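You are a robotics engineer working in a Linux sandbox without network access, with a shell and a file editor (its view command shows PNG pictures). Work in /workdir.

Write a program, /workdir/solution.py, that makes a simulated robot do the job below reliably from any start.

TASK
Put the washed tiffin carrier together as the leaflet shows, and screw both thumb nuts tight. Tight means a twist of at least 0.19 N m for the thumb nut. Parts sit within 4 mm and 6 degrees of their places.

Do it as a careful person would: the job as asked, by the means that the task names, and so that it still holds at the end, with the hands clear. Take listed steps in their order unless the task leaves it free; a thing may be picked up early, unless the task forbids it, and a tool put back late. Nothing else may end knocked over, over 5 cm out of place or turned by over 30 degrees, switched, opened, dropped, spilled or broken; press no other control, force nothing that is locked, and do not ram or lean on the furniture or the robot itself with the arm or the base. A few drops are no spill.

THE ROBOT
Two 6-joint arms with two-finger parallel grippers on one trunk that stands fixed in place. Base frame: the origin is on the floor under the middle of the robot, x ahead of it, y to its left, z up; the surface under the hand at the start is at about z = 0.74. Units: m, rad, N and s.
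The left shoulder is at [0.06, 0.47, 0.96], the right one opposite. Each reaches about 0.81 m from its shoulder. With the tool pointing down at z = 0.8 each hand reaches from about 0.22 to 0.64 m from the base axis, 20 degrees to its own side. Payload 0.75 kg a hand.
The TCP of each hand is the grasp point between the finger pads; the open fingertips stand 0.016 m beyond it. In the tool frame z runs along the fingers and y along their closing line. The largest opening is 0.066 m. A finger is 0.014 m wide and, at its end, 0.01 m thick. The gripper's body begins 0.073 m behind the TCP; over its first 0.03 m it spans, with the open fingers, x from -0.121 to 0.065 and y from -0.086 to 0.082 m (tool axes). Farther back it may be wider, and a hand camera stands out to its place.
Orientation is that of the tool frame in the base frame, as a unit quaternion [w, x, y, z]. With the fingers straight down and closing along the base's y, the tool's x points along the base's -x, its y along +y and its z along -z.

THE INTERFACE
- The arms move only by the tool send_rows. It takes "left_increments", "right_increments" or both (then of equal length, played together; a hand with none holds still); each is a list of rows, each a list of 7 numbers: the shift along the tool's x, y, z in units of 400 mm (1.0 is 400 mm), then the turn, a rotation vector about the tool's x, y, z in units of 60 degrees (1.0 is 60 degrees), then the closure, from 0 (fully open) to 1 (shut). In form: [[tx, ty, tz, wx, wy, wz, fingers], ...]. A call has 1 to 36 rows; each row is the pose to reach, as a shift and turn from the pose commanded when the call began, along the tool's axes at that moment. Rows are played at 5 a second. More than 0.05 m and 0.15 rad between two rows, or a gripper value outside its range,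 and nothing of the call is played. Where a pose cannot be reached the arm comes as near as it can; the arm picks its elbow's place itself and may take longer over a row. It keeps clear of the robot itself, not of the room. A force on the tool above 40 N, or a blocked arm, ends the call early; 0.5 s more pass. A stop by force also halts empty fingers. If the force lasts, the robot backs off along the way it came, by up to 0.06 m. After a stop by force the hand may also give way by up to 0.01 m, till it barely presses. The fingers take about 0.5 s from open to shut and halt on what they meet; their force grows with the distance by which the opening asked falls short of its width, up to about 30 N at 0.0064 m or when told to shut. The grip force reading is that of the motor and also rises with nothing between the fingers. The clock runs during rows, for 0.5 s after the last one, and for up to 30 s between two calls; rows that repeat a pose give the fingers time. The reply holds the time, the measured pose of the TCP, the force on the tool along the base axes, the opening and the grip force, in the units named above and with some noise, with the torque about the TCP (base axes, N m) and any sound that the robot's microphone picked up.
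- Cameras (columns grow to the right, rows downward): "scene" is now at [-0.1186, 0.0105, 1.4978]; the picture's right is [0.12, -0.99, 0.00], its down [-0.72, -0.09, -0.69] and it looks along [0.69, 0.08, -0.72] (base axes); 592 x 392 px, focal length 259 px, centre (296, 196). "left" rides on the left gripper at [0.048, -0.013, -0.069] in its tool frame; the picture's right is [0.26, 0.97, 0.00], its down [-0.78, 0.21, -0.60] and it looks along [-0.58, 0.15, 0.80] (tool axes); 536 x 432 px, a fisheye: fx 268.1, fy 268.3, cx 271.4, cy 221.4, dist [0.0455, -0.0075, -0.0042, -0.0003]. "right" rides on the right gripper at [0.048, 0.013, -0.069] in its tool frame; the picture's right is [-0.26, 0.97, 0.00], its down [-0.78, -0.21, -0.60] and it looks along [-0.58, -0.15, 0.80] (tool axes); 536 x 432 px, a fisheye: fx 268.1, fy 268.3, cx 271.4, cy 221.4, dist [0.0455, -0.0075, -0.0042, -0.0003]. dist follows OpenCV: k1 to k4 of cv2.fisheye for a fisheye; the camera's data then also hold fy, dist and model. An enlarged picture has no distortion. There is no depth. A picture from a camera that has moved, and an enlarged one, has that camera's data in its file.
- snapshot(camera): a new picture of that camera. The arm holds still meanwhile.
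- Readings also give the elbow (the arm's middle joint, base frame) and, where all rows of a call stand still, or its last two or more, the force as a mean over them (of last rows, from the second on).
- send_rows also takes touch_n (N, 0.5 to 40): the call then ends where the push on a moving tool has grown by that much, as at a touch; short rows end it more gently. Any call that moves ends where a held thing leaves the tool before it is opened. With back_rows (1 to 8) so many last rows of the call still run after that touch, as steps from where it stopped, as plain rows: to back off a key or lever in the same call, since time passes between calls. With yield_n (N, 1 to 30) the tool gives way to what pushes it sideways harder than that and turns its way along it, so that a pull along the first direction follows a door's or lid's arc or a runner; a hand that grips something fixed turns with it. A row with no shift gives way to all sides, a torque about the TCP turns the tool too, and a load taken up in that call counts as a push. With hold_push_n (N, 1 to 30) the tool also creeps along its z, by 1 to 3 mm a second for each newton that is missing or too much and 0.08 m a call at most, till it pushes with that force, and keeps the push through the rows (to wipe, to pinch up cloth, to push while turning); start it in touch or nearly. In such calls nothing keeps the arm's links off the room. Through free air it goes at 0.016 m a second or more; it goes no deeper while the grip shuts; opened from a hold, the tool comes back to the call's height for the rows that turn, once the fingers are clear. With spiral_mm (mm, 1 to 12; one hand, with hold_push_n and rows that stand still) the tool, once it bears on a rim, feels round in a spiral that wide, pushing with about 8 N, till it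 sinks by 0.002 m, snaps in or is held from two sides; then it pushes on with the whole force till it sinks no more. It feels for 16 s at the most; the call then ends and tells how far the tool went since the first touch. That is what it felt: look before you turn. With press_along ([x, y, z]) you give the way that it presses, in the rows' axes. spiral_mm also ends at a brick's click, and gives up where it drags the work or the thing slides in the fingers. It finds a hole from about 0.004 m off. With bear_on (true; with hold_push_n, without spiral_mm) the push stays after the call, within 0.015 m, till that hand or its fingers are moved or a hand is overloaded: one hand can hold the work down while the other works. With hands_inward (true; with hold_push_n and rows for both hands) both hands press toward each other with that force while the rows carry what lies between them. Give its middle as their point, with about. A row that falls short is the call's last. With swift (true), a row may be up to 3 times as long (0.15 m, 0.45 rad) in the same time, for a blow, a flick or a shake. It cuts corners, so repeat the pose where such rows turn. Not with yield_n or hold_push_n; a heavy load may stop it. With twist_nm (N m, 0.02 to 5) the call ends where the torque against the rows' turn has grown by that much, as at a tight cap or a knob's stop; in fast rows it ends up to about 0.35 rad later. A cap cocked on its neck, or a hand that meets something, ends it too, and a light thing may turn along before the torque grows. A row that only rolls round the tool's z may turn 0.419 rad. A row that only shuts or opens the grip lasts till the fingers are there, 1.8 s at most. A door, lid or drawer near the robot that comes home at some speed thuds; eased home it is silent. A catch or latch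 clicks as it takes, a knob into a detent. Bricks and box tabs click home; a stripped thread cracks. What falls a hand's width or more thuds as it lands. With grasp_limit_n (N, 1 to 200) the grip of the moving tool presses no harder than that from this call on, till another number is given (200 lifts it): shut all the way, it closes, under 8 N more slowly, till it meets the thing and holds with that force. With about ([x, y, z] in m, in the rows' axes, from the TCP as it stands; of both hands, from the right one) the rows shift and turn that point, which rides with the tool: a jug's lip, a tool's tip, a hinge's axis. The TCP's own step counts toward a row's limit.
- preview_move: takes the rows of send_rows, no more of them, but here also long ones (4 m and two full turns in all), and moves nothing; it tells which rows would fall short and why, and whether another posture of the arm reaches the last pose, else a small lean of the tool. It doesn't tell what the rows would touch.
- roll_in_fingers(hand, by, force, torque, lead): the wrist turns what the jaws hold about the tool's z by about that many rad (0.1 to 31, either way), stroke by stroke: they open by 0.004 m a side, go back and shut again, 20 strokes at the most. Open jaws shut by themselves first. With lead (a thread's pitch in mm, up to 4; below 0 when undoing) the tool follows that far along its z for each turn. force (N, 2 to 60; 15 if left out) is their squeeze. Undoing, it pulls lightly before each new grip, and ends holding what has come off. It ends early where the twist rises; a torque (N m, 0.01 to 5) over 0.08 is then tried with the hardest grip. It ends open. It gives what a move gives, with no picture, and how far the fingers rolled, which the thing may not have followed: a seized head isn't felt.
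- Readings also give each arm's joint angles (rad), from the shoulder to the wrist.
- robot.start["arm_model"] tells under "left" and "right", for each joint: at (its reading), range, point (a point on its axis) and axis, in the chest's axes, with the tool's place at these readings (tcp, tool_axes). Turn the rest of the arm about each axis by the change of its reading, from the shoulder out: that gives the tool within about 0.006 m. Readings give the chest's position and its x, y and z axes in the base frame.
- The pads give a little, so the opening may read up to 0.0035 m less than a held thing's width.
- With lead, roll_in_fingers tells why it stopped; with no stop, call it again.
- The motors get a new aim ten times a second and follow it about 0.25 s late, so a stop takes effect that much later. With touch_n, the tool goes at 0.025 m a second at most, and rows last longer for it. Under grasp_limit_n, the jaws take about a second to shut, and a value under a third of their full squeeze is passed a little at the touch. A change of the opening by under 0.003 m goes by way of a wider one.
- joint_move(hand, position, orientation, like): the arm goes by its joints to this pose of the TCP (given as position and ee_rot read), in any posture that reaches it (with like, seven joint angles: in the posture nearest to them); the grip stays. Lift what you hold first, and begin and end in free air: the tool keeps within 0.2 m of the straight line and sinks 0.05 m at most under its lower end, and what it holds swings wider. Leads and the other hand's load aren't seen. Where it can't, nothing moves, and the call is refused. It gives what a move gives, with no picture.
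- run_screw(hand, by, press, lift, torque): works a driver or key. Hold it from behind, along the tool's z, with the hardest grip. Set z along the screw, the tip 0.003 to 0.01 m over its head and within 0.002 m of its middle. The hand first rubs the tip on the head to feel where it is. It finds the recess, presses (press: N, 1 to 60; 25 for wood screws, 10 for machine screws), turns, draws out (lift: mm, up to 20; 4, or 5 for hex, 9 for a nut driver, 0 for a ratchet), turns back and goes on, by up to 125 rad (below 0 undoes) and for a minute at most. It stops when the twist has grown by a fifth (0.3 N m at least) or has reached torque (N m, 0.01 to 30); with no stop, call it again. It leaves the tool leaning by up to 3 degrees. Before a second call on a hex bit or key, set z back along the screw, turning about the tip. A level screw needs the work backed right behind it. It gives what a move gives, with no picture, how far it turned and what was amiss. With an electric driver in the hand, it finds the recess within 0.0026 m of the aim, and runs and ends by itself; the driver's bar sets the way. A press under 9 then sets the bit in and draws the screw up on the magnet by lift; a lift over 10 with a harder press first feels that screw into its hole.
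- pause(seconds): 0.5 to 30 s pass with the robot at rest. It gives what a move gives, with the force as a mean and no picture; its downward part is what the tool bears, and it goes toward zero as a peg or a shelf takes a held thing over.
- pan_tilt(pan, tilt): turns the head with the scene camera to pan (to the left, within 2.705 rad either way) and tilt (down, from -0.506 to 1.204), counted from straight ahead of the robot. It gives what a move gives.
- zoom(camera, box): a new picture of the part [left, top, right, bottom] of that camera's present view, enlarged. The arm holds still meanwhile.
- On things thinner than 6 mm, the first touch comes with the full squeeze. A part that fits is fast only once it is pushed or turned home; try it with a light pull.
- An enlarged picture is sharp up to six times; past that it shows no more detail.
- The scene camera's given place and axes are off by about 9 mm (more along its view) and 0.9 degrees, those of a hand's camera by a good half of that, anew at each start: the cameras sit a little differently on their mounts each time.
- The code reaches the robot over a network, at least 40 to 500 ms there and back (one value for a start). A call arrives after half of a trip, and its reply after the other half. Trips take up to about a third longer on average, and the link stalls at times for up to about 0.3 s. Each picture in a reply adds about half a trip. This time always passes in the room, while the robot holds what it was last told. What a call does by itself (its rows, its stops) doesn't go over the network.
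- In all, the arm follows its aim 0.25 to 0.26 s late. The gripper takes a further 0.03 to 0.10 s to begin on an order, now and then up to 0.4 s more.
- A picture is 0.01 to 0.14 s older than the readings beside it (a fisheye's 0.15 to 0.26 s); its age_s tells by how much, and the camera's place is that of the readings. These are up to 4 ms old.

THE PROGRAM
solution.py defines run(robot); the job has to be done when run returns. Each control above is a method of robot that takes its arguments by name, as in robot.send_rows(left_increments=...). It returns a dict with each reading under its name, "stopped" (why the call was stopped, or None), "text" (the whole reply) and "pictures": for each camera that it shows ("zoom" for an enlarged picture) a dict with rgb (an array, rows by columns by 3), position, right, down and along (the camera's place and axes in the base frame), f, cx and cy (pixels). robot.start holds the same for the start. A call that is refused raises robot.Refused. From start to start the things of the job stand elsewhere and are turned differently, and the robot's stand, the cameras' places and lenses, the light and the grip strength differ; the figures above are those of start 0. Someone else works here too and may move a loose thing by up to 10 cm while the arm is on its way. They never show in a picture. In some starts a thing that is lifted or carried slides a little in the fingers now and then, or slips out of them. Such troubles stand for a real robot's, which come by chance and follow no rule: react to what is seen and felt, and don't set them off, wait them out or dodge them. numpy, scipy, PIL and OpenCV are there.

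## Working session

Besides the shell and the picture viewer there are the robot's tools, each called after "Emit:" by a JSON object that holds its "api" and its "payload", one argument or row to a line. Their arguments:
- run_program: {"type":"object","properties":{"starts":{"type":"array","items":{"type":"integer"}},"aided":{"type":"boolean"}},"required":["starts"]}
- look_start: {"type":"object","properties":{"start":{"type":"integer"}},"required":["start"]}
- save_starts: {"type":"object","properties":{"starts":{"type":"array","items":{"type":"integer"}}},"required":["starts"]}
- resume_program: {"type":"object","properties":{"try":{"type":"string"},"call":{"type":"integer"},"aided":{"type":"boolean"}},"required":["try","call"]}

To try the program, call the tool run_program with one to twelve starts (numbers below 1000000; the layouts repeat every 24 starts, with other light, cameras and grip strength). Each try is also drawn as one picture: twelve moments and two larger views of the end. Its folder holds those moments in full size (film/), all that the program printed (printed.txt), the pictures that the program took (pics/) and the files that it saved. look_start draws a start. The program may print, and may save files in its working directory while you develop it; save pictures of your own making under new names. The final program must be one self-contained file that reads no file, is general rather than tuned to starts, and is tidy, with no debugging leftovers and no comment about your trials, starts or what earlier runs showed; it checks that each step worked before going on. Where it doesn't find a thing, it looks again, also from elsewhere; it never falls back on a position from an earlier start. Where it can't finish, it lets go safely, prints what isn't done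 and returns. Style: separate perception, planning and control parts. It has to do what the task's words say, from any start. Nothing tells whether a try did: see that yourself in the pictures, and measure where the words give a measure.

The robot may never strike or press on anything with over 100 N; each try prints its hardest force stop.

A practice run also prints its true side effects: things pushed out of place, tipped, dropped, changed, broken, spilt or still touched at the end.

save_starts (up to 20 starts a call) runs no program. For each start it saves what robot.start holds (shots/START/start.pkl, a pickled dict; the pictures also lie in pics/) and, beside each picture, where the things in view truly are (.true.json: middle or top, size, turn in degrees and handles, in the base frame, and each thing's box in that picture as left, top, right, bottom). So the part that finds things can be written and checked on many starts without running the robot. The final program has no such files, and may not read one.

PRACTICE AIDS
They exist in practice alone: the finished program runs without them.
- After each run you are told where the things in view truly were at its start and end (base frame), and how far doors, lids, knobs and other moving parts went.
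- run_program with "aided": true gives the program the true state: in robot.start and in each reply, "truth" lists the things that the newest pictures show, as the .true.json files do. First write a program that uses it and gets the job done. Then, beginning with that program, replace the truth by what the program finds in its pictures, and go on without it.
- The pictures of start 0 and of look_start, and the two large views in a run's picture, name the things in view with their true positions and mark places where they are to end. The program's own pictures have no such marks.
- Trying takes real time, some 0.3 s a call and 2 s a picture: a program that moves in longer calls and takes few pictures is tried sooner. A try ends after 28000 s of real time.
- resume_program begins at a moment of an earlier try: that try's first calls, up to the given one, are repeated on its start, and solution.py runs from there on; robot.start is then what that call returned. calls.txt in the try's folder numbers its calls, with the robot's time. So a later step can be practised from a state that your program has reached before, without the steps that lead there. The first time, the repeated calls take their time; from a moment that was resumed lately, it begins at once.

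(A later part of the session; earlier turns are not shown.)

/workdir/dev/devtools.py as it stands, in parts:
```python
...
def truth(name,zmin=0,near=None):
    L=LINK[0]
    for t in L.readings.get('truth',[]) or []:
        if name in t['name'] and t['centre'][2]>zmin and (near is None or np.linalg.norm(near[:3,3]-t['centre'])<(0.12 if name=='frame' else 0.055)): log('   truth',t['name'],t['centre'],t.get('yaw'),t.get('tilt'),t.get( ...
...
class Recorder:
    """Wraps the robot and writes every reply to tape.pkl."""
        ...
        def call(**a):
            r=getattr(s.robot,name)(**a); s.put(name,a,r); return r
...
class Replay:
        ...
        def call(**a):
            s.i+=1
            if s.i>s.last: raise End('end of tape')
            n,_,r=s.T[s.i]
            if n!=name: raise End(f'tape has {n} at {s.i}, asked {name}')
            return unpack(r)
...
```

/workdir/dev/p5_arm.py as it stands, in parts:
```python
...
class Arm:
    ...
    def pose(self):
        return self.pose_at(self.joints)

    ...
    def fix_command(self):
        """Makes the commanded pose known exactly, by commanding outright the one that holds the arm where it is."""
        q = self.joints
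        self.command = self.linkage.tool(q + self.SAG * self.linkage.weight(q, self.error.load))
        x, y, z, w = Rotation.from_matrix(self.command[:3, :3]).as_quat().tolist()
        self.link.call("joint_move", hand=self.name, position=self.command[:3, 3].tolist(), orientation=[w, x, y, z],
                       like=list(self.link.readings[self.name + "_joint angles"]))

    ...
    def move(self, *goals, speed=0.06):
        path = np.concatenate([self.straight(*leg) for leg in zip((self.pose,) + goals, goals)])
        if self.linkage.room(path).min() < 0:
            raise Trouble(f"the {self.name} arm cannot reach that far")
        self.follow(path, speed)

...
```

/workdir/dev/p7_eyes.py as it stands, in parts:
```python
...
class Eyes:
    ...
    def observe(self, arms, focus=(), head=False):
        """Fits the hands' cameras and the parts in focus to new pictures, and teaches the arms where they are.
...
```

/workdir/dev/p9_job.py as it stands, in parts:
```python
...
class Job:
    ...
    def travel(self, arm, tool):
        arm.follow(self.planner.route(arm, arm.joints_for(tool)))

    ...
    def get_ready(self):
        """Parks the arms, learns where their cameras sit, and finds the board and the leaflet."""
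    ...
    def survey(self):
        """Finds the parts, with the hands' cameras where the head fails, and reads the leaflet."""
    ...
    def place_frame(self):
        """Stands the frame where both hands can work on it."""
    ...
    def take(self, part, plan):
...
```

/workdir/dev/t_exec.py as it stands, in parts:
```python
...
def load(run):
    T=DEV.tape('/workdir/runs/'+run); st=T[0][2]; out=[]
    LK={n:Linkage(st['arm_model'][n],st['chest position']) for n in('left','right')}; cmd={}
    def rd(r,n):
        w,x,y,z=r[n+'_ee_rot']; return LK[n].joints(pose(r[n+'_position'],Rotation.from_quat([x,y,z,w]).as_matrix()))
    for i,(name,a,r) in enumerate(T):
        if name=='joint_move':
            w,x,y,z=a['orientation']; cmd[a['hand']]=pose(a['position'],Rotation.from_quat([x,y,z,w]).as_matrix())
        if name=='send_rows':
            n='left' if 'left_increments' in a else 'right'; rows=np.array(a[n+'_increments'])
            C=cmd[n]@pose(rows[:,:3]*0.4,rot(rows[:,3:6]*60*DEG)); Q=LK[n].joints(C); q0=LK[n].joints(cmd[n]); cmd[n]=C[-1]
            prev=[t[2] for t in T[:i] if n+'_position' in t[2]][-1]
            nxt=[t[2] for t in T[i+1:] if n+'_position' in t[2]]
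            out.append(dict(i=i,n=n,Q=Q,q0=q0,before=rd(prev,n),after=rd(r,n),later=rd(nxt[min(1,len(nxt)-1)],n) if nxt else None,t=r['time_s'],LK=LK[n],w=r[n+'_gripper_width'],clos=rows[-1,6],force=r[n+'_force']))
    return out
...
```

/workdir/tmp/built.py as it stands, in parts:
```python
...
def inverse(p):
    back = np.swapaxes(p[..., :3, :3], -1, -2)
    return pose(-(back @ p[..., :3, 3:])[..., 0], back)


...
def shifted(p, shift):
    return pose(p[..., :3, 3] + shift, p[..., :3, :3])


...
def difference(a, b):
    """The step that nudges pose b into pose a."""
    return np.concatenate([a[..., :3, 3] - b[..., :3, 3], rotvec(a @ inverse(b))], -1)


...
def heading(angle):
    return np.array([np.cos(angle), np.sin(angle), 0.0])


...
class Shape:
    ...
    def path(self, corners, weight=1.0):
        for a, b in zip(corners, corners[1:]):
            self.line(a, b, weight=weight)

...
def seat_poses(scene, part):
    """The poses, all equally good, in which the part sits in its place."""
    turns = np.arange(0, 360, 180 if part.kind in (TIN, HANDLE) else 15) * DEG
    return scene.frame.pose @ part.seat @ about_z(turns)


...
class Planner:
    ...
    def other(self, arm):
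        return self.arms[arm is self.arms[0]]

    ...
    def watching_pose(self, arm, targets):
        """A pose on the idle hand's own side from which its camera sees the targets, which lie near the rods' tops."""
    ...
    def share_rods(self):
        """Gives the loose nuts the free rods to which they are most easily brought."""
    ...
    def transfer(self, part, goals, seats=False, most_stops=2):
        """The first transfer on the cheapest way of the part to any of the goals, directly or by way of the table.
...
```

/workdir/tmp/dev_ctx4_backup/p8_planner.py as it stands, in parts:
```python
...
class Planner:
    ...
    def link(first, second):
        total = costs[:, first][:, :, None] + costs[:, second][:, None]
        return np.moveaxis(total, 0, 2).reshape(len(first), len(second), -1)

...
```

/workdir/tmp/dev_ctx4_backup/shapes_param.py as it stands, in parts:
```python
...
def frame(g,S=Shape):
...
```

```bash
cd /workdir/dev; cat p9_job.py
```

```text
from p8_planner import *  #DEV
from contextlib import suppress
from itertools import islice

# ======================================================================================
# Control 2: the steps of the job. Each one checks its result and raises Trouble if it failed.
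# ======================================================================================

LOOSE = 34 * MM         # the fingers' opening between two strokes on a nut
SNUG = 22.5 * MM        # the opening asked for while the nut still runs freely
SWEEP = np.pi / 7       # how far they may roll to either side and keep clear of the handle
FREE_TURNS = 5          # after so many turns a nut is still just clear of the handle
TIGHT = 0.26            # N m beyond the wrist's friction, which leaves a margin over the twist asked for
AMPLE = 0.42            # N m at which the turning stops even if the fingers still hold
ATTEMPTS = 15


class Strokes:
    """The to and fro of the fingers in one turn of a nut, as wide as the handle and the wrist's range allow.

    A step is the share of the sweep to roll to, the number of its stroke, and the opening.
    """

    def __init__(self, arm):
        self.arm, self.start = arm, arm.command
        low, high = np.clip(arm.linkage.range[5] + (0.05, -0.05) - arm.joints[5], -SWEEP, SWEEP)
        self.count = int(np.ceil(1.99 * np.pi / max(high - low, 0.2)))
        self.middle, self.share = (low + high) / 2, 0.0

    def play(self, steps):
        """Plays the steps, following the thread down, and returns the twist that is read at their end."""
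        shares, numbers, openings = np.transpose(steps)
        advances = (numbers + (openings < LOOSE) * (shares + 1) / 2) / self.count * THREAD_PITCH
        rolls = self.middle + shares * np.pi / self.count
        self.arm.play(self.start @ pose(np.outer(advances, EZ), rot(np.outer(rolls, EZ))), 1 - openings / WIDEST)
        self.share = shares[-1]
        return self.arm.twist

    @staticmethod
    def stroke(number, opening, end=1):
        """The fingers open, go back, shut on the nut and turn it to this share of their sweep."""
        going_back = [(share, number, LOOSE) for share in (1, 0.35, -0.35, -1, -1)[2 * (number == 0):]]
        return going_back + [(share, number, opening) for share in (-1, -1 / 3, 1 / 3, 1, end) if share <= end]

    def whole_turn(self):
        self.play([step for number in range(self.count) for step in self.stroke(number, SNUG)])
        self.let_go(self.count)

    def let_go(self, number):
        self.play([(share * self.share, number, LOOSE) for share in (1, 0.5, 0, 0)])

    def friction(self):
        """The twist that is read as the open fingers roll forward."""
        return np.mean([self.play([(share, 0, LOOSE) for share in shares])
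                        for shares in ((-0.5, -1, -0.5, -0.5), (0, 0), (0.5, 0.5), (0.9, 0.9))])

    def hard_stroke(self, number, friction):
        """One stroke in thirds, which ends early at ample twist; returns the twists."""
        twists = []
        for steps in (self.stroke(number, 0, -1 / 3), [(1 / 3, number, 0)] * 2, [(1, number, 0)] * 2):
            if max(twists, default=0) < AMPLE:
                twists.append(self.play(steps) - friction)
        return twists


class Job:
    def __init__(self, robot):
        self.link, self.scene = Link(robot), Scene()
        DEV.LINK[0], DEV.JOB[0] = self.link, self  #DEV
        self.arms = [Arm(self.link, name) for name in ("left", "right")]
        self.eyes, self.planner = Eyes(self.link, self.scene, self.arms), Planner(self.scene, self.arms)
        self.ready = False

    # ---------------------------------------------------------------- getting about

    def travel(self, arm, tool):
        arm.follow(self.planner.route(arm, arm.joints_for(tool)))

    def park(self, arm):
        if norm(arm.pose[:3, 3] - parking(arm)[:3, 3]) > 0.04:
            self.travel(arm, parking(arm))

    def release(self, arm):
        """Opens the fingers a little and draws them back."""
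        arm.grip(min(arm.opening + 0.018, WIDEST), grasp_limit_n=200)
        arm.hold(None)
        arm.move(backed_off(arm.pose))

    def lift(self, arm):
        arm.move(shifted(arm.pose, EZ * (LIFT if arm.held.kind is FRAME else clearing_lift(self.scene, arm.held.pose))))

    def withdraw(self):
        """Gets the hands out of whatever they were doing, empty and clear of everything."""
        for arm in self.arms:
            if arm.command is None:
                arm.fix_command()
            if arm.held and arm.opening < 0.7 * MM:
                arm.held.pose = None
                arm.hold(None)
            if self.planner.gaps(arm, 0.02)(arm.joints) < 0.012:
                self.lift(arm) if arm.held else self.release(arm)
        for arm in sorted(self.arms, key=lambda arm: arm.held is not None):
            if arm.held:
                self.check_scene()
                self.put_down(self.planner.transfer(arm.held, self.planner.stopovers(arm.held)))
            self.park(arm)

    def lower(self, arm):
        """Sets down what the hand holds right where it is, by feel."""
        arm.fix_command()
        drop = apply(arm.held.pose, arm.held.shape.skin)[:, 2].min() - TABLE_TOP
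        with suppress(Trouble):
            arm.follow(arm.straight(arm.pose, shifted(arm.pose, -EZ * drop)), touch_n=6)
        arm.fix_command()
        self.release(arm)

    def give_up(self):
        """Lets go safely, and tells what is not done."""
        for arm in self.arms:
            with suppress(Trouble):
                if arm.held:
                    self.lower(arm)
        with suppress(Trouble):
            if self.ready:
                self.withdraw()
        for item in self.left_undone():
            print("Not done:", item)

    # ---------------------------------------------------------------- looking round

    def get_ready(self):
        """Parks the arms, learns where their cameras sit, and finds the board and the leaflet."""
        for arm in self.arms:
            arm.fix_command()
            self.eyes.find_mount(arm)
            raised = pose(np.r_[arm.reading[:2, 3], parking(arm)[2, 3]], DOWN)
            arm.follow(arm.joints_for(np.array([raised, parking(arm)])))
        for pan in (0.0, 0.15, -0.15):
            self.eyes.face_table(pan)
            self.ready = self.eyes.find_furniture(self.eyes.overview()) > 0.4
            if self.ready:
                return
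        raise Trouble("the board and the leaflet were not found")

    def check_scene(self):
        """Finds anew all that the head can see of the loose parts."""
        scene, overview = self.scene, self.eyes.overview()
        loose = [part for part in scene.parts if not part.seated and all(arm.held is not part for arm in self.arms)]
        if any(part.seated for part in scene.parts):
            loose.remove(scene.frame)
            self.eyes.find_stack(overview)
        self.eyes.search(overview, [part for part in loose if part.pose is None or in_sight(overview, part, scene.solids(part))],
                         scene.work_area())
        DEV.show(overview, [scene.board] + scene.solids(scene.trunk), [scene.trunk], 'survey')  #DEV

    def survey(self):
        """Finds the parts, with the hands' cameras where the head fails, and reads the leaflet."""
        scene, eyes = self.scene, self.eyes
        missing = lambda: [part for part in scene.parts if part.pose is None]
        self.check_scene()
        for arm in self.arms:
            for lookout in lookouts(arm)[:2] if not arm.error.postures else ():
                self.look_from(arm, lookout, missing())
            self.park(arm)
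        for poses in zip(*map(lookouts, self.arms)):
            for arm, lookout in zip(self.arms, poses):
                if missing():
                    self.look_from(arm, lookout, missing())
                    self.park(arm)
        if scene.lid.seat is None and all(tin.pose is not None for tin in scene.tins):
            self.read_leaflet()
        if scene.lid.seat is None or scene.frame.pose is None:
            raise Trouble("the frame and the tins were not all found")

    def look_from(self, arm, lookout, parts):
        try:
            self.travel(arm, lookout)
        except Trouble:
            if arm.command is None:
                raise
            return
        self.eyes.observe([arm])
        if parts:
            self.eyes.search(self.eyes.hand_view(arm), parts, self.scene.work_area())

    def read_leaflet(self):
        scene, eyes = self.scene, self.eyes
        order = stacking_order(eyes.close_up([scene.leaflet]), scene.leaflet, scene.tins)
        for arm in self.arms:
            if order is None:
                self.look_from(arm, lookouts(arm)[0], [])
                order = stacking_order(eyes.close_up([scene.leaflet], eyes.hand_view(arm)), scene.leaflet, scene.tins)
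                self.park(arm)
        if order is None:
            raise Trouble("the order of the tins could not be read from the leaflet")
        scene.set_order(order)

    # ---------------------------------------------------------------- moving parts

    def place_frame(self):
        """Stands the frame where both hands can work on it."""
        frame = self.scene.frame
        for station in islice(self.planner.stations(), 0, 60, 6):
            self.make_room(station)
            step = difference(station, frame.pose)
            if norm(step[:3]) < 0.01 and norm(step[3:]) < 5 * DEG:
                return
            if self.planner.try_transfer(frame, station[None]):
                self.bring(frame, lambda: station[None])
                return self.make_room(frame.pose)
        raise Trouble("there is no place for the frame that both hands reach")

    def make_room(self, station):
        """Puts aside the small parts that would be hard to get at beside a stack on this station."""
        with self.scene.foreseen(station, self.scene.nuts[0]):
            self.planner.share_rods()
        for part in [*self.scene.nuts, self.scene.handle]:
            if part.pose is not None and len(places := self.planner.waiting_places(part, station)):
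                DEV.log('===== aside', part.name); DEV.checkpoint(self)  #DEV
                self.bring(part, lambda: places)

    def bring(self, part, goals, seats=False):
        """Brings the part to one of the poses that goals() gives, with new grips on the way if need be."""
        for _ in range(4):
            taken = self.take(part, lambda: self.planner.transfer(part, goals(), seats))
            self.planner.failed.append((taken.arm, taken.grasp))
            transfer = self.planner.transfer(part, goals(), seats)
            self.put_on(transfer) if transfer.seats else self.put_down(transfer)
            self.planner.failed.pop()
            if transfer.seats or np.abs(goals() - transfer.goal).max((1, 2)).min() < 1e-6:
                self.planner.failed.clear()
                return
        raise Trouble(f"no good grip on the {part.name} came about")

    def approach(self, part, plan):
        """Brings the open hand before the part; the plan is made anew if the part lies otherwise than thought."""
        for _ in range(4):
            transfer, thought = plan(), part.pose
            arm, hover = transfer.arm, lambda: backed_off(part.pose @ transfer.grasp)
            self.park(self.planner.other(arm))
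            arm.grip(transfer.opening)
            self.travel(arm, hover())
            if not self.eyes.examine(arm, part):
                raise Trouble(f"the {part.name} is not where it was")
            if part.kind.round and part.pose[:3, 2] @ thought[:3, 2] > np.cos(12 * DEG):
                part.pose = pose(part.pose[:3, 3], rot(cross(thought[:3, 2], part.pose[:3, 2])) @ thought[:3, :3])
            change = difference(part.pose, thought)
            if norm(change[:3]) < 0.02 and norm(change[3:]) < 12 * DEG:
                if norm(change[:3]) > 0.006:
                    arm.move(hover())
                    self.eyes.observe([arm], [part])
                return transfer
        raise Trouble(f"the {part.name} was not seen for certain")

    def take(self, part, plan):
        transfer = self.approach(part, plan)
        arm, tool = transfer.arm, part.pose @ transfer.grasp
        arm.move(backed_off(tool, 0.035), tool)
        DEV.log('at grasp', DEV.fmt(difference(arm.pose, tool)))  #DEV
        arm.grip(0)
        DEV.log('gripped', arm.opening, self.link.readings[arm.name + '_finger_force'], DEV.fmt(difference(arm.pose, tool)))  #DEV
        arm.hold(part)
        if arm.opening < 0.7 * MM:
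            raise Trouble(f"the fingers missed the {part.name}")
        self.lift(arm)
        fit = self.eyes.observe([arm], [part], head=True)[0]
        DEV.log('in hand', arm.opening, DEV.fmt(difference(arm.in_hand, inverse(transfer.grasp)))); DEV.truth(part.name, near=part.pose)  #DEV
        if fit < GOOD_FIT - 0.1:
            raise Trouble(f"the {part.name} did not come with the hand")
        return transfer

    def put_down(self, transfer):
        arm, part = transfer.arm, transfer.arm.held
        tool = lambda height: shifted(transfer.goal, EZ * height) @ inverse(arm.in_hand)
        self.travel(arm, tool(LIFT))
        self.eyes.observe([arm], [part], head=True)
        arm.move(tool(0.015), tool(-0.002), speed=0.04)
        self.release(arm)
        part.pose = transfer.goal
        fit = self.eyes.observe([arm], [part], head=True)[0]
        DEV.log('put down', '%.2f' % fit, DEV.fmt(difference(part.pose, transfer.goal))); DEV.truth(part.name, near=part.pose)  #DEV
        if fit < GOOD_FIT:
            raise Trouble(f"the {part.name} did not stay where it was put")

    def put_on(self, transfer):
        """Threads the part on to the rods, or lays it between them, while the other hand's camera watches."""
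        arm, part, scene, frame = transfer.arm, transfer.arm.held, self.scene, self.scene.frame
        seat, watcher = inverse(frame.pose) @ transfer.goal, self.planner.other(arm)
        tool = lambda height: frame.pose @ shifted(seat, EZ * height) @ inverse(arm.in_hand)
        holes = np.outer((1, -1), EX * ROD_X * (not part.kind.round)) + EZ * LUG_LOW * (part.kind is TIN)
        mouth = 0.012 if part.kind is LID else ROD_TOP - seat[2, 3] - holes[0, 2]       # where the holes meet the rods
        entered = max(mouth - 0.01, -0.001)

        def look():
            """How far the holes are off sideways, and how high over its seat the part is."""
            fits = self.eyes.observe([arm, watcher], [part, frame], head=True)
            off = apply(inverse(frame.pose @ seat) @ part.pose, holes) - holes
            DEV.log('look', DEV.fmt(difference(inverse(frame.pose @ seat) @ part.pose, pose())), 'miss %.1f' % (np.linalg.norm(off[:, :2], axis=1).max() * 1000), 'mouth %.0f' % (mouth * 1000), np.round(fits, 2))  #DEV
            if min(fits) < GOOD_FIT - 0.1:
                raise Trouble(f"the {part.name} or the frame is not where it should be")
            return np.linalg.norm(off[:, :2], axis=1).max(), off[:, 2].max()

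        self.travel(arm, tool(clearing_lift(scene, transfer.goal)))
        self.travel(watcher, self.planner.watching_pose(watcher, apply(frame.pose @ seat, holes + EZ * mouth)))
        look()
        for _ in range(8):
            arm.move(tool(mouth + 0.02), tool(mouth + 0.005), speed=0.04)
            if look()[0] < (1.0 if part.kind is NUT else 1.4) * MM:
                arm.move(tool(entered), speed=0.03)
                if look()[1] < (mouth + entered) / 2 + 2 * MM:
                    break
        else:
            raise Trouble(f"the {part.name} did not go on to the rods")
        if entered > 0:
            arm.move(tool(-0.004), speed=0.05)
        self.release(arm)
        part.pose = frame.pose @ seat
        look()
        DEV.truth(part.name, near=part.pose); DEV.truth('frame')  #DEV
        shift, turn = scene.off_seat(part)
        if norm(shift) > 3.5 * MM or turn > (12 if part.kind is NUT else 4) * DEG:
            raise Trouble(f"the {part.name} does not sit right")
        part.seated = True

    # ---------------------------------------------------------------- screwing

    def see_stack(self, arms, nut):
        fits = self.eyes.observe(arms, [nut, self.scene.handle], head=True)
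        DEV.log('stack', np.round(fits, 2), 'nut z %.1f' % ((inverse(self.scene.frame.pose) @ nut.pose)[2, 3] * 1000)); DEV.truth('nut', near=nut.pose); DEV.truth('frame')  #DEV
        if fits[1] < GOOD_FIT - 0.1:
            raise Trouble("the carrier is not where it was")

    def reach_nut(self, arm, nut, lean=0.0, watchers=()):
        """Sets the open fingers round a nut that sits on its rod."""
        tool = lambda: self.planner.nut_tool(nut, lean)
        if norm(difference(tool(), arm.pose)[:3]) > 0.012:
            arm.grip(LOOSE + 6 * MM)
            self.travel(arm, backed_off(tool(), 0.05))
            self.see_stack([arm, *watchers], nut)
            arm.move(backed_off(tool(), 0.025), tool(), speed=0.04)
        for _ in range(3):
            self.see_stack([arm, *watchers], nut)
            step = difference(tool(), arm.pose)
            DEV.log('at nut', DEV.fmt(-step))  #DEV
            if norm(step[:3]) < 1.5 * MM and norm(step[3:]) < 2 * DEG:
                return
            arm.move(tool(), speed=0.02)
            if norm(step[:3]) < 4 * MM:
                return

    def run_down(self, nut):
        """Screws the nut down till it is close over the handle; any farther it would lever the handle up."""
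        arm = self.planner.arm_for(nut)
        watcher = self.planner.other(arm)
        self.travel(watcher, self.planner.watching_pose(watcher, nut.pose[None, :3, 3]))
        while nut.turns < FREE_TURNS:
            self.reach_nut(arm, nut, watchers=[watcher])
            Strokes(arm).whole_turn()
            nut.turns += 1
            nut.seat[2, 3] -= THREAD_PITCH
        self.release(arm)
        self.see_stack([arm, watcher], nut)
        if self.scene.off_seat(nut)[0][2] > 2.5 * MM:
            nut.turns, nut.seat[2, 3] = 0, THREAD_START
            raise Trouble("the nut has not gone down its rod")

    def tighten(self, nut, other):
        """Turns the nut till the fingers can give no more, while the other hand steadies the carrier by the other nut."""
        arm, steadier = self.planner.arm_for(nut), self.planner.arm_for(other)
        self.travel(arm, backed_off(self.planner.nut_tool(nut), 0.05))
        self.reach_nut(steadier, other, STEADY_LEAN)
        steadier.grip(0, grasp_limit_n=8)
        twists = []
        for _ in range(8):
            self.reach_nut(arm, nut)
            strokes = Strokes(arm)
            friction = strokes.friction()
            for number in range(strokes.count):
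                twists.append(strokes.hard_stroke(number, friction))
                DEV.log('stroke', number, 'of', strokes.count, 'friction %.2f' % friction, np.round(twists[-1], 2)); DEV.truth('nut', near=nut.pose)  #DEV
                if done := max(twists[-1]) >= AMPLE or sum(max(stroke) > 0.6 * TIGHT for stroke in twists) == 3:
                    break
            strokes.let_go(number + 1)
            nut.seat[2, 3] = max(nut.seat[2, 3] - THREAD_PITCH, THREAD_END)
            if done:
                break
        self.release(arm)
        self.release(steadier)
        self.see_stack([arm, steadier], nut)
        twist = np.sort(np.concatenate(twists))[-2:].mean()
        if twist < TIGHT or self.scene.off_seat(nut)[0][2] > 2.5 * MM:
            raise Trouble("the nut did not come tight on the handle")
        nut.twist = twist

    # ---------------------------------------------------------------- the whole

    def assemble(self):
        """Takes the steps that are still open, in the leaflet's order."""
        scene = self.scene
        if not scene.tins[0].seated:
            DEV.log('===== frame'); DEV.checkpoint(self)  #DEV
            self.place_frame()
        for part in scene.sequence():
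            if part.pose is None:
                raise Trouble(f"a {part.name} was not found")
            if not part.seated:
                DEV.log('=====', part.name); DEV.checkpoint(self)  #DEV
                if part.kind is NUT:
                    self.planner.share_rods()
                self.bring(part, lambda: seat_poses(scene, part), seats=True)
            if part.kind is NUT and part.turns < FREE_TURNS:
                self.run_down(part)
        for nut, other in (scene.nuts[::-1], scene.nuts):
            if not nut.twist:
                DEV.log('===== tighten'); DEV.checkpoint(self)  #DEV
                self.tighten(nut, other)

    def left_undone(self):
        return ([f"a {part.name} is not in its place" for part in self.scene.parts if part.kind is not FRAME and not part.seated] +
                ["a nut is not tight" for nut in self.scene.nuts if not nut.twist])


def run(robot):
    robot = DEV.Recorder(robot)  #DEV
    work(Job(robot))


def work(job):
    """Looks, does what is still to do and looks again, till all is done or the attempts are used up."""
    for _ in range(ATTEMPTS):
        try:
            job.withdraw() if job.ready else job.get_ready()
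            job.survey()
            if not job.left_undone():
                return
            job.assemble()
        except Trouble as trouble:
            print("Trouble:", trouble)
            DEV.log('TROUBLE', trouble); DEV.troubled()  #DEV
    job.give_up()
```

```bash
cd /workdir/dev; cat devtools.py sol_dev.py build.py header.txt st.py t_plan.py tp.sh fake.py dbg.py replay.py
```

```text
import os,cv2,numpy as np,time,pickle
from dbg import overlay,fmt
N=[0]; LINK=[None]; SHOW=[True]
def log(*a):
    L=LINK[0]; t=L.readings.get('time_s',0) if L else 0
    with open('log.txt','a') as f: print('%6.1f #%d'%(t,getattr(L,'calls',0)),*a,file=f)
def show(view,things,screens,tag):
    if not SHOW[0]: return
    N[0]+=1; os.makedirs('ov',exist_ok=True)
    cv2.imwrite(f'ov/{N[0]:03d}_{tag}.jpg',overlay(view,things,screens,s=2 if view.size[0]<700 else 1),[1,88]); log('   picture',N[0])
def truth(name,zmin=0,near=None):
    L=LINK[0]
    for t in L.readings.get('truth',[]) or []:
        if name in t['name'] and t['centre'][2]>zmin and (near is None or np.linalg.norm(near[:3,3]-t['centre'])<(0.12 if name=='frame' else 0.055)): log('   truth',t['name'],t['centre'],t.get('yaw'),t.get('tilt'),t.get('foot_top_z'))
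TROUBLES=[0,5]
def troubled():
    TROUBLES[0]+=1
    if TROUBLES[0]>=TROUBLES[1]: raise End('too many troubles')
def state(job):
    S=job.scene
    return dict(parts=[{k:v for k,v in vars(p).items() if k not in('kind','shape')} for p in S.parts],order=[S.parts.index(t) for t in S.tins],board=S.board.pose,leaflet=S.leaflet.pose,whole=job.eyes.whole,nuts=[S.parts.index(t) for t in S.nuts],
        arms=[{k:(S.parts.index(v) if k=='held' and v else v) for k,v in vars(a).items() if k!='link'} for a in job.arms],calls=job.link.calls,readings={k:v for k,v in job.link.readings.items() if k in('arm_model','chest position','pictures')})
JOB=[None]
def dump(tag,**info):
    """Appends the state before a perception step to states.pkl."""
    job=JOB[0]
    if job is None or not SHOW[0]: return
    st=state(job); st['whole']=job.eyes.whole.camera.pose; st['readings']=None; S=job.scene
    ix=lambda v:[ix(x) for x in v] if isinstance(v,(list,tuple)) else S.parts.index(v) if any(v is p for p in S.parts) else job.arms.index(v) if any(v is a for a in job.arms) else v
    with open('states.pkl','ab') as f: pickle.dump((tag,job.link.calls,{k:ix(v) for k,v in info.items()},st),f)
def states(folder):
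    with open(folder+'/states.pkl','rb') as f:
        while True:
            try: yield pickle.load(f)
            except EOFError: return
def checkpoint(job):
    job.eyes.whole._maps={}
    pickle.dump(state(job),open(f'state{job.link.calls}.pkl','wb')); log('checkpoint',job.link.calls,time.strftime('%H:%M:%S'),'cpu %.0f'%time.process_time())
def restore(job,st):
    S=job.scene; S.board.pose=st['board']; S.leaflet.pose=st['leaflet']; job.eyes.whole=st['whole']; job.eyes.whole.name='scene'; job.link.calls=st['calls']
    for p,d in zip(S.parts,st['parts']): vars(p).update(d)
    S.tins=[S.parts[i] for i in st['order']]; S.nuts=[S.parts[i] for i in st['nuts']]
    for a,d in zip(job.arms,st['arms']):
        vars(a).update(d)
        if d['held'] is not None: a.held=S.parts[d['held']]
class Recorder:
    """Wraps the robot and writes every reply to tape.pkl."""
    def __init__(s,robot):
        s.robot=robot; s.Refused=robot.Refused; s.start=robot.start; s.f=open('tape.pkl','wb'); s.put('start',{},robot.start)
    def put(s,name,args,r):
        r=dict(r); r['pictures']={k:dict(p,rgb=cv2.imencode('.png',np.asarray(p['rgb']))[1]) for k,p in (r.get('pictures') or {}).items()}
        pickle.dump((name,args,r),s.f); s.f.flush()
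    def __getattr__(s,name):
        def call(**a):
            r=getattr(s.robot,name)(**a); s.put(name,a,r); return r
        return call
def tape(folder):
    out=[]
    with open(folder+'/tape.pkl','rb') as f:
        while True:
            try: out.append(pickle.load(f))
            except EOFError: return out
def unpack(r): return dict(r,pictures={k:dict(p,rgb=cv2.imdecode(p['rgb'],1)) for k,p in r['pictures'].items()})
class End(BaseException): pass
class Replay:
    class Refused(Exception): pass
    def __init__(s,folder,first=0,last=10**9):
        s.T=tape(folder); s.start=dict(unpack(s.T[0][2])); s.i=first; s.last=min(last,len(s.T)-1)
        for n,a,r in s.T[1:first+1]: s.start.update({k:v for k,v in r.items() if k!='pictures'})
    def __getattr__(s,name):
        def call(**a):
            s.i+=1
            if s.i>s.last: raise End('end of tape')
            n,_,r=s.T[s.i]
            if n!=name: raise End(f'tape has {n} at {s.i}, asked {name}')
            return unpack(r)
        return call
def resume(Job,robot,folder,call,first=None):
    st=pickle.load(open(f'/workdir/runs/{folder}/state{call}.pkl','rb')); R=Recorder(robot)
    now=dict(robot.start); R.start=dict(now,**{k:v for k,v in Replay('/workdir/runs/'+(first or folder)).start.items()})
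    job=Job(R); job.link.readings.update(now); restore(job,st); return job
import sys,os; os.environ['OMP_NUM_THREADS']=os.environ['OPENBLAS_NUM_THREADS']='1'; sys.path.insert(0,'/workdir/dev')
from p9_job import *
"""Joins dev/p1..p9 into one tidy file."""
import glob,re,sys,ast
imports=[]; body=[]
for f in sorted(glob.glob('/workdir/dev/p[1-9]_*.py')):
    L=[l.rstrip() for l in open(f) if '#DEV' not in l]
    imports+=[l for l in L if re.match(r'(import|from) ',l)]
    body.append('\n'.join(l for l in L if not re.match(r'(import|from) ',l)).strip())
froms={}; plain=set()
for l in imports:
    m=re.match(r'from (\S+) import (.*)',l)
    if m: froms.setdefault(m[1],set()).update(x.strip() for x in m[2].split(','))
    else: plain.add(l)
line=lambda k:f"from {k} import {', '.join(sorted(froms[k]))}"
head=[line(k) for k in sorted(froms) if not k.startswith('scipy')]+['']+sorted(plain)+[line(k) for k in sorted(froms) if k.startswith('scipy')]
text=open('/workdir/dev/header.txt').read()+'\n'.join(head)+'\n\n'+'\n\n\n'.join(body)+'\n'
text=re.sub(r'\n{4,}','\n\n\n',text)
ast.parse(text); assert 'DEV' not in text.replace('DEVIATIONS','')
out=sys.argv[1] if len(sys.argv)>1 else '/workdir/solution.py'
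open(out,'w').write(text); print(out,len(text.splitlines()),'lines, longest',max(map(len,text.splitlines())))
"""Puts a tiffin carrier together as its leaflet shows, and screws both thumb nuts tight.

Perception fits edge models of the parts to the pictures of all three cameras. Planning picks
the grasps, the frame's place and the arms' ways. Control moves the soft arms, corrects them by
sight, checks each step, and takes the job up again from a new look when a step has failed.
"""

import os; os.environ['OMP_NUM_THREADS']=os.environ['OPENBLAS_NUM_THREADS']='1'
import sys,time,pickle; from p9_job import *; from dbg import fmt,overlay
np.set_printoptions(linewidth=200,suppress=True,precision=3)
def at(run,call):
    """The job as it stood at a checkpoint, on the tape."""
    os.makedirs('/workdir/tmp/st',exist_ok=True); os.chdir('/workdir/tmp/st'); R=DEV.Replay('/workdir/runs/'+run); job=Job(R); DEV.JOB[0]=None
    DEV.restore(job,pickle.load(open(f'/workdir/runs/{run}/state{call}.pkl','rb'))); seek(job,call); job.ready=True; return job
def seek(job,call):
    R=job.link.robot; R.i=job.link.calls=call
    for n,a,r in R.T[1:call+1]: job.link.readings.update({k:v for k,v in r.items() if k!='pictures'})
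def why(job,part,place,lift=LIFT,top=6):
    S=job.scene; P=job.planner; g=grasps_for(part.kind); c=P._hold_costs((place@g.poses)[None],np.array([lift]))[:,0]+g.costs/2; ob=Obstacles(S,S.solids(part))
    print(part.name,place[:3,3].round(3),'axis',place[:3,2].round(2),'reachable',np.isfinite(c).sum(1))
    for a,arm in enumerate(job.arms):
        ks=np.argsort(c[a])[:np.isfinite(c[a]).sum()]
        cr=np.array([P._crowding(arm,ob,Node(place,part.shape),place@g.poses[k],g.openings[k],lift,False) for k in ks])
        print(' ',arm.name,'clear',np.isfinite(cr).sum(),[(int(k),round(float(c[a,k]),2),round(float(x),2),round(tilt_of(place@g.poses[k]@pose(rotation=DOWN))/DEG)) for k,x in zip(ks,cr) if np.isfinite(x)][:top])
        rows=[]
        for k,x in zip(ks,cr):
            if np.isinf(x):
                sol=arm.solids(arm.joints_for(np.array([place@g.poses[k],backed_off(place@g.poses[k])])),g.openings[k])
                L=[(getattr(o,'name','furn'),round(min(clearance(n,o) for n in sol)*1000)) for o in S.solids(part)]; L=[l for l in L if l[1]<5]
                fl=round(min((apply(n.pose,n.shape.skin)[:,2]-S.level(apply(n.pose,n.shape.skin),0.002)).min() for n in sol)*1000)
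                rows.append((-min([l[1] for l in L]+[fl]),int(k),round(tilt_of(place@g.poses[k]@pose(rotation=DOWN))/DEG),L,fl))
        for r in sorted(rows)[:3]: print('     ',r[1:])
import sys,time,io,contextlib; from fake import *; from p9_job import *; from dbg import *
NAMES={'carrier frame':FRAME,'food tin':TIN,'tin lid':LID,'carrying handle':HANDLE,'thumb nut':NUT}
def truth_scene(s,S):
    R=Fake(s)
    T=list(R.D['truth']); T+=[t for t in R.truth if all(norm(np.subtract(t['centre'],u['centre']))>0.01 for u in T)]
    for t in T:
        c=np.array(t['centre'],float); yaw=t.get('yaw',0)*DEG
        if 'board' in t['name']: S.board.pose=upright(c[0],c[1],0.75,wrap(yaw,np.pi/2))
        if 'leaflet' in t['name']: S.leaflet.pose=upright(c[0],c[1],0.74,wrap(yaw,np.pi/2))
        k=NAMES.get(t['name'])
        if k is None: continue
        p=[p for p in S.parts if p.kind is k and p.pose is None][0]; Rm=rot(EZ*yaw)
        if t['tilt']>5: Rm=rot(EY*np.pi/2)@rot(EZ*np.pi/2) if k is HANDLE else rot(-EY*t['tilt']*DEG)@rot(-EZ*np.pi/2)
        p.pose=pose(c-Rm[:,2]*t['size'][2]/2,Rm)
    if S.leaflet.pose is None: S.leaflet.pose=upright(0.78,S.board.pose[1,3],0.74)
    S.set_order(S.tins)
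class Kin(Fake):
    def __init__(s,n): super().__init__(n); s.job=None; s.rows=0
    def joint_move(s,**k): return {'stopped':None}
def play(self,commands,closures=None,**o):
    L=self.link; L.robot.rows+=len(commands); c=commands[-1]; q=self.linkage.joints(c); t=self.linkage.tool(q-self.SAG*self.linkage.weight(q,self.error.load))
    assert self.linkage.room(self.linkage.joints(commands)).min()>-0.05,'out of range'
    x,y,z,w=Rotation.from_matrix(t[:3,:3]).as_quat(); L.readings[self.name+'_position']=t[:3,3]; L.readings[self.name+'_ee_rot']=[w,x,y,z]; self.command=c
    if closures is not None: self.closure=closures[-1]
    w=(1-self.closure)*WIDEST; L.readings[self.name+'_gripper_width']=w if w>0.001 else W[0]
    L.readings[self.name+'_wrist_torque']=[0,0,0.5*(w<0.001)]
    if self.held: self.held.pose=self.pose@self.in_hand
W=[0.005]
Arm.play=play; Eyes.observe=lambda s,arms,focus=(),head=False:[1.0]*len(focus); DEV.checkpoint=lambda j:0; DEV.log=lambda *a:0
def examine(s,arm,part):
    W[0]={NUT:0.0245,LID:0.0225,HANDLE:0.01}.get(part.kind,0.005); return True
Eyes.examine=examine
def see(s,arms,nut): s.scene.follow_frame()
Job.see_stack=see
_take=Job.take
def take(s,part,plan):
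    t=_take(s,part,plan); TAKES.append('%s%s:%.1f'%(part.name[0].upper() if not t.seats else part.name[0],t.arm.name[0],t.cost)); return t
Job.take=take; TAKES=[]
if __name__=='__main__':
  for s in map(int,sys.argv[1:]):
    R=Kin(s); job=Job(R); S=job.scene; truth_scene(s,S); t=time.time()
    for a in job.arms: a.fix_command(); a.follow(a.joints_for(parking(a)[None]))
    buf=io.StringIO(); res='ok'
    with contextlib.redirect_stdout(buf):
        try: job.assemble(); job.withdraw()
        except Trouble as e: res='FAIL %s (%d undone)'%(e,len(job.left_undone()))
    out=buf.getvalue(); open(f'/workdir/tmp/plan{s}.txt','w').write(out); import re
    P=[(l.split()[1][0],len(re.findall(r'\(\d, ',l)),max(map(float,re.findall(r'float64\(([\d.]+)',l)))) for l in out.split('\n') if l.startswith('   take')]
    print(s,res,'%ds rows %d'%(time.time()-t,R.rows),S.frame.pose[:2,3].round(2),round(wrap(yaw_of(S.frame.pose)-np.pi/2,np.pi)/DEG),' '.join(TAKES),flush=True); TAKES.clear()
#!/bin/bash
# tp.sh layouts... : runs t_plan on two cores
export OMP_NUM_THREADS=1 OPENBLAS_NUM_THREADS=1; cd /workdir/dev
printf '%s\n' "$@" | xargs -P 2 -I{} sh -c 'timeout 400 python3 t_plan.py {} 2>&1 | tail -8'
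import pickle,glob,json,cv2,numpy as np
def data(s): return pickle.load(open(glob.glob(f'/workdir/runs/01[23]_start{s}/data.pkl')[0],'rb'))
class Fake:
    """Serves scene pictures from the saved survey pictures."""
    class Refused(Exception): pass
    def __init__(s,n):
        s.start=pickle.load(open(f'/workdir/shots/{n}/start.pkl','rb')); s.D=data(n); s.n=0
        s.truth=json.load(open(f'/workdir/shots/{n}/pics/000_scene.true.json'))['things']
    def pan_tilt(s,**k): return {'pictures':{}}
    def snapshot(s,camera): s.n+=1; return {'pictures':{'scene':s.D['whole']}}
    def zoom(s,camera,box):
        s.n+=1; w=s.D['whole']; k=min(592/(box[2]-box[0]),392/(box[3]-box[1])); W,H=round((box[2]-box[0])*k),round((box[3]-box[1])*k)
        p=dict(w,f=w['f']*k,cx=(w['cx']-box[0])*k,cy=(w['cy']-box[1])*k); out=None
        for q in sorted([w]+s.D['tiles']+[z for _,z in s.D['zooms']],key=lambda q:q['f']):
            r=p['f']/q['f']; M=np.array([[r,0,p['cx']-0.5-r*(q['cx']-0.5)],[0,r,p['cy']-0.5-r*(q['cy']-0.5)]])
            src=cv2.GaussianBlur(q['rgb'],(0,0),0.4/r) if r<0.8 else q['rgb']
            im=cv2.warpAffine(src,M,(W,H),flags=cv2.INTER_CUBIC,borderMode=cv2.BORDER_REPLICATE); m=cv2.warpAffine(np.ones(q['rgb'].shape[:2],'uint8'),M,(W,H),flags=cv2.INTER_NEAREST)>0
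            out=im if out is None else np.where(m[...,None],im,out)
        p['rgb']=out; return {'pictures':{'zoom':p}}
from p2_vision import *
from meas import load
from mont import mont
def overlay(view,things,screens=(),s=2,gamma=0.8,box=None):
    im=(255*(view.rgb[:,:,::-1]/255.)**gamma).astype('uint8')
    im=cv2.resize(im,None,fx=s,fy=s,interpolation=cv2.INTER_CUBIC)
    for t in things:
        o=Outline(view,t,[*things,*screens])
        if not len(o): continue
        o.search(4); g,b,_,_=o.pulls(1.2)
        for p,bb in zip(o.pixels,b):
            x,y=((p+0.5)*s-0.5)
            cv2.circle(im,(int(round(x)),int(round(y))),1 if s>1 else 0,(0,255,0) if bb>0.5 else (0,0,255),-1)
    if box is not None: im=im[box[1]*s:box[3]*s,box[0]*s:box[2]*s]
    return im
def fmt(d): return ' '.join(f'{x:6.1f}' for x in d[:3]*1000)+' |'+' '.join(f'{x:6.2f}' for x in np.degrees(d[3:]))
"""replay.py RUN [solution]: runs a solution against a recorded tape in /workdir/tmp/replay"""
import sys,os,shutil,runpy,time
os.environ['OMP_NUM_THREADS']=os.environ['OPENBLAS_NUM_THREADS']='1'; sys.path.insert(0,'/workdir/dev')
import devtools as D
folder='/workdir/runs/'+sys.argv[1]; d='/workdir/tmp/replay'; shutil.rmtree(d,ignore_errors=True); os.makedirs(d); os.chdir(d)
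t=time.time()
try: runpy.run_path(sys.argv[2] if len(sys.argv)>2 else folder+'/solution.py')['run'](D.Replay(folder))
except D.End as e: print('END',e)
print('took %.0f s'%(time.time()-t))
```

```bash
cd /workdir; grep -l spiral runs/*/solution.py | head; cat tmp/r39.txt tmp/r26.txt | tail -5; ls runs | tail -12; for s in 24 39; do echo == $s; grep -v -e picture -e ' obs ' -e truth runs/026_start$s/log.txt | awk '/===== nut/{p=1} p' | grep -e look -e ===== -e TROUBLE -e 'in hand' | cut -c1-150 | head -44; done
```

```text
026_start26
026_start30
026_start39
027_start0
027_start1
027_start2
027_start3
028_start0
028_start1
029_start0
029_start1
029_start2
== 24
 593.4 #206 ===== nut
 628.6 #217 in hand 0.0252   -1.2   -0.0   -1.0 | -1.87   1.38   0.27
 650.1 #223 look   -0.4   -1.6   23.0 |  1.27  -0.37   0.70 miss 1.7 mouth 6 [0.73 0.79]
 660.6 #227 look    1.3    0.7    8.3 |  1.21   0.82  -0.05 miss 1.5 mouth 6 [0.7  0.82]
 670.4 #231 look    0.6   -1.0    9.9 | -0.15   0.29   0.26 miss 1.2 mouth 6 [0.69 0.81]
 678.6 #235 look    1.8    0.8    8.5 |  1.17   0.92  -0.05 miss 2.0 mouth 6 [0.7  0.81]
 688.0 #239 look   -1.0   -0.3   11.6 |  0.85   0.90  -0.25 miss 1.1 mouth 6 [0.69 0.81]
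 696.4 #243 look    2.2    1.0    7.8 | -1.60  -3.08   0.38 miss 2.5 mouth 6 [0.72 0.81]
 704.7 #247 look    0.3    0.8   11.1 | -0.15  -0.86  -0.17 miss 0.9 mouth 6 [0.72 0.81]
 714.2 #251 look   -0.5    1.3    3.9 |  0.22   0.06  -0.24 miss 1.4 mouth 6 [0.71 0.82]
 725.4 #256 look    0.8   -0.0    0.1 |  0.02   0.18  -0.17 miss 0.8 mouth 6 [0.29 0.81]
 725.4 #256 TROUBLE the nut or the frame is not where it should be
 743.4 #264 ===== nut
 779.1 #274 in hand 0.0241   -0.8   -0.0    1.6 |  1.86  -0.20   0.55
 796.2 #279 look   -1.3    0.8   21.6 |  2.33  -0.43  -0.32 miss 1.5 mouth 6 [0.74 0.8 ]
 806.8 #283 look   -0.8   -1.1   11.0 |  0.83  -1.19  -0.25 miss 1.4 mouth 6 [0.73 0.8 ]
 816.2 #287 look   -0.6    1.1   11.7 |  0.31   0.73  -0.31 miss 1.3 mouth 6 [0.74 0.8 ]
 826.4 #291 look   -0.6    0.5   12.2 |  0.01  -0.30  -0.38 miss 0.7 mouth 6 [0.73 0.79]
 836.7 #295 look   -0.9   -1.5    6.3 |  0.40   0.82  -0.02 miss 1.8 mouth 6 [0.75 0.8 ]
 846.2 #299 look    1.6   -2.1   11.6 | -1.50   0.28   0.16 miss 2.6 mouth 6 [0.69 0.8 ]
 856.0 #303 look    0.6   -0.9   10.2 | -1.61   0.95  -0.00 miss 1.1 mouth 6 [0.7  0.79]
 864.0 #307 look    0.6   -0.1   11.1 |  2.46  -1.71   0.14 miss 0.6 mouth 6 [0.74 0.8 ]
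 872.0 #311 look   -0.1    0.8   -0.4 | -1.80  -0.40   0.40 miss 0.8 mouth 6 [0.75 0.82]
 883.9 #316 look   -0.3    1.0   -0.4 |  0.54   0.02  -0.03 miss 1.0 mouth 6 [0.81 0.82]
1055.7 #361 ===== nut
1105.1 #379 in hand 0.0245   -1.0   -0.6   -0.5 |  0.93   2.90   0.08
1121.6 #384 look   -0.2   -0.6   22.9 | -4.06   5.86   0.27 miss 0.7 mouth 6 [0.66 0.81]
1132.9 #388 look    0.7   -0.6    8.9 |  0.55   0.66   0.01 miss 0.9 mouth 6 [0.67 0.82]
1143.5 #392 look    1.2    0.0    6.3 |  0.13   0.18  -0.15 miss 1.2 mouth 6 [0.67 0.82]
1154.2 #396 look    0.2    0.9   10.0 | -0.15   0.61  -0.08 miss 0.9 mouth 6 [0.68 0.82]
1164.8 #400 look    1.7    0.9    6.1 |  1.44  -3.60   0.11 miss 1.9 mouth 6 [0.67 0.82]
1175.2 #404 look   -2.1   -0.9   11.4 | -1.15   2.59   0.01 miss 2.3 mouth 6 [0.67 0.82]
1186.5 #408 look    0.7    0.4   12.0 |  0.66  -2.07   0.03 miss 0.8 mouth 6 [0.68 0.82]
1197.4 #412 look   -1.3    0.1   -0.4 | -0.84   4.88   0.42 miss 1.3 mouth 6 [0.64 0.82]
1210.2 #417 look   -0.3    0.3   -0.1 |  0.67   0.67   0.01 miss 0.4 mouth 6 [0.77 0.82]
1390.3 #464 ===== tighten
1439.2 #485 TROUBLE send_rows was refused: row 1 steps farther than a row can; nothing moved
1459.1 #494 ===== tighten
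1502.8 #514 TROUBLE send_rows was refused: row 1 steps farther than a row can; nothing moved
1522.5 #523 ===== tighten
1571.9 #545 TROUBLE send_rows was refused: row 1 steps farther than a row can; nothing moved
1592.2 #554 ===== tighten
1643.8 #576 TROUBLE send_rows was refused: row 1 steps farther than a row can; nothing moved
== 39
1164.8 #419 ===== nut
1196.4 #427 TROUBLE the fingers missed the nut
1206.3 #435 ===== nut
1238.4 #445 in hand 0.0247    0.2   -0.6   -1.9 |  2.81  -4.39   0.63
1254.7 #450 look   -0.5    2.0   19.3 |  1.23  -2.47   0.11 miss 2.0 mouth 6 [0.7  0.81]
1263.4 #454 look   -0.2   -0.1   10.9 |  0.91  -0.07   0.36 miss 0.3 mouth 6 [0.72 0.83]
1272.1 #458 look   -0.7    0.1   -0.6 | -0.47   0.93   0.08 miss 0.7 mouth 6 [0.68 0.83]
1282.5 #463 look   -0.9    0.6   -0.5 |  0.16   0.61  -0.08 miss 1.1 mouth 6 [0.82 0.83]
1447.4 #509 ===== nut
1447.4 #509 TROUBLE no hand can bring the nut to its place
1470.4 #515 ===== nut
1470.4 #515 TROUBLE no hand can bring the nut to its place
```

```bash
cd /workdir; cat > dev/x_spiral.py <<'EOF'
import sys,os; os.environ['OMP_NUM_THREADS']=os.environ['OPENBLAS_NUM_THREADS']='1'; sys.path.insert(0,'/workdir/dev')
from p9_job import *
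def run(robot):
    robot=DEV.Recorder(robot); job=Job(robot); job.get_ready(); job.survey(); job.place_frame(); scene=job.scene; P=job.planner; frame=scene.frame
    P.share_rods(); part=min([n for n in scene.nuts if n.pose is not None],key=P.seating_cost)
    plan=lambda:P.transfer(part,seat_poses(scene,part),True)
    job.take(part,plan); transfer=plan(); arm=transfer.arm; watcher=P.other(arm)
    seat=inverse(frame.pose)@transfer.goal; mouth=0.006
    tool=lambda h,o=np.zeros(3):frame.pose@shifted(seat,EZ*h+o)@inverse(arm.in_hand)
    def look(tag):
        fits=job.eyes.observe([arm,watcher],[part,frame],head=True)
        DEV.log(tag,DEV.fmt(difference(inverse(frame.pose)@part.pose,seat)),np.round(fits,2),'frame',(frame.pose[:2,3]*1000).round(1)); DEV.truth('frame'); DEV.truth('nut',near=part.pose)
    def felt(tag): DEV.log(tag,DEV.fmt(difference(inverse(frame.pose)@arm.pose@arm.in_hand,seat)),job.link.readings[arm.name+'_force'])
    job.travel(arm,tool(0.02)); job.travel(watcher,P.watching_pose(watcher,(frame.pose@seat)[None,:3,3]+EZ*mouth)); look('first')
    rng=np.random.default_rng(1)
    for r,mode in [(0,'s'),(2,'s'),(3,'s'),(1,'s'),(2,'s'),(4,'s'),(0,'p'),(0,'p'),(0,'p'),(0,'p')]:
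        o=r*MM*heading(rng.uniform(0,6.3)); DEV.log('-----',mode,r,(o*1000).round(1))
        arm.move(tool(0.026),speed=0.04); 
        arm.move(tool(0.010,o),speed=0.04); look('hover')
        if mode=='s':
            rows=[[0,0,0,0,0,0,arm.closure]]*4
            reply=job.link.call('send_rows',**{arm.name+'_increments':rows},hold_push_n=5,spiral_mm=6,press_along=(arm.command[:3,:3].T@-EZ).tolist())
            DEV.log('reply',reply['stopped'],'|',reply['text'][:500].replace('\n',' / ')); felt('felt')
            arm.fix_command(); part.pose=arm.pose@arm.in_hand; felt('fixed'); look('after')
        else:
            for k in range(4):
                arm.move(tool(0.020),tool(-0.002),speed=0.03); felt('peck')
            look('after')
EOF
cp dev/x_spiral.py solution.py
```

```text
(no output)
```

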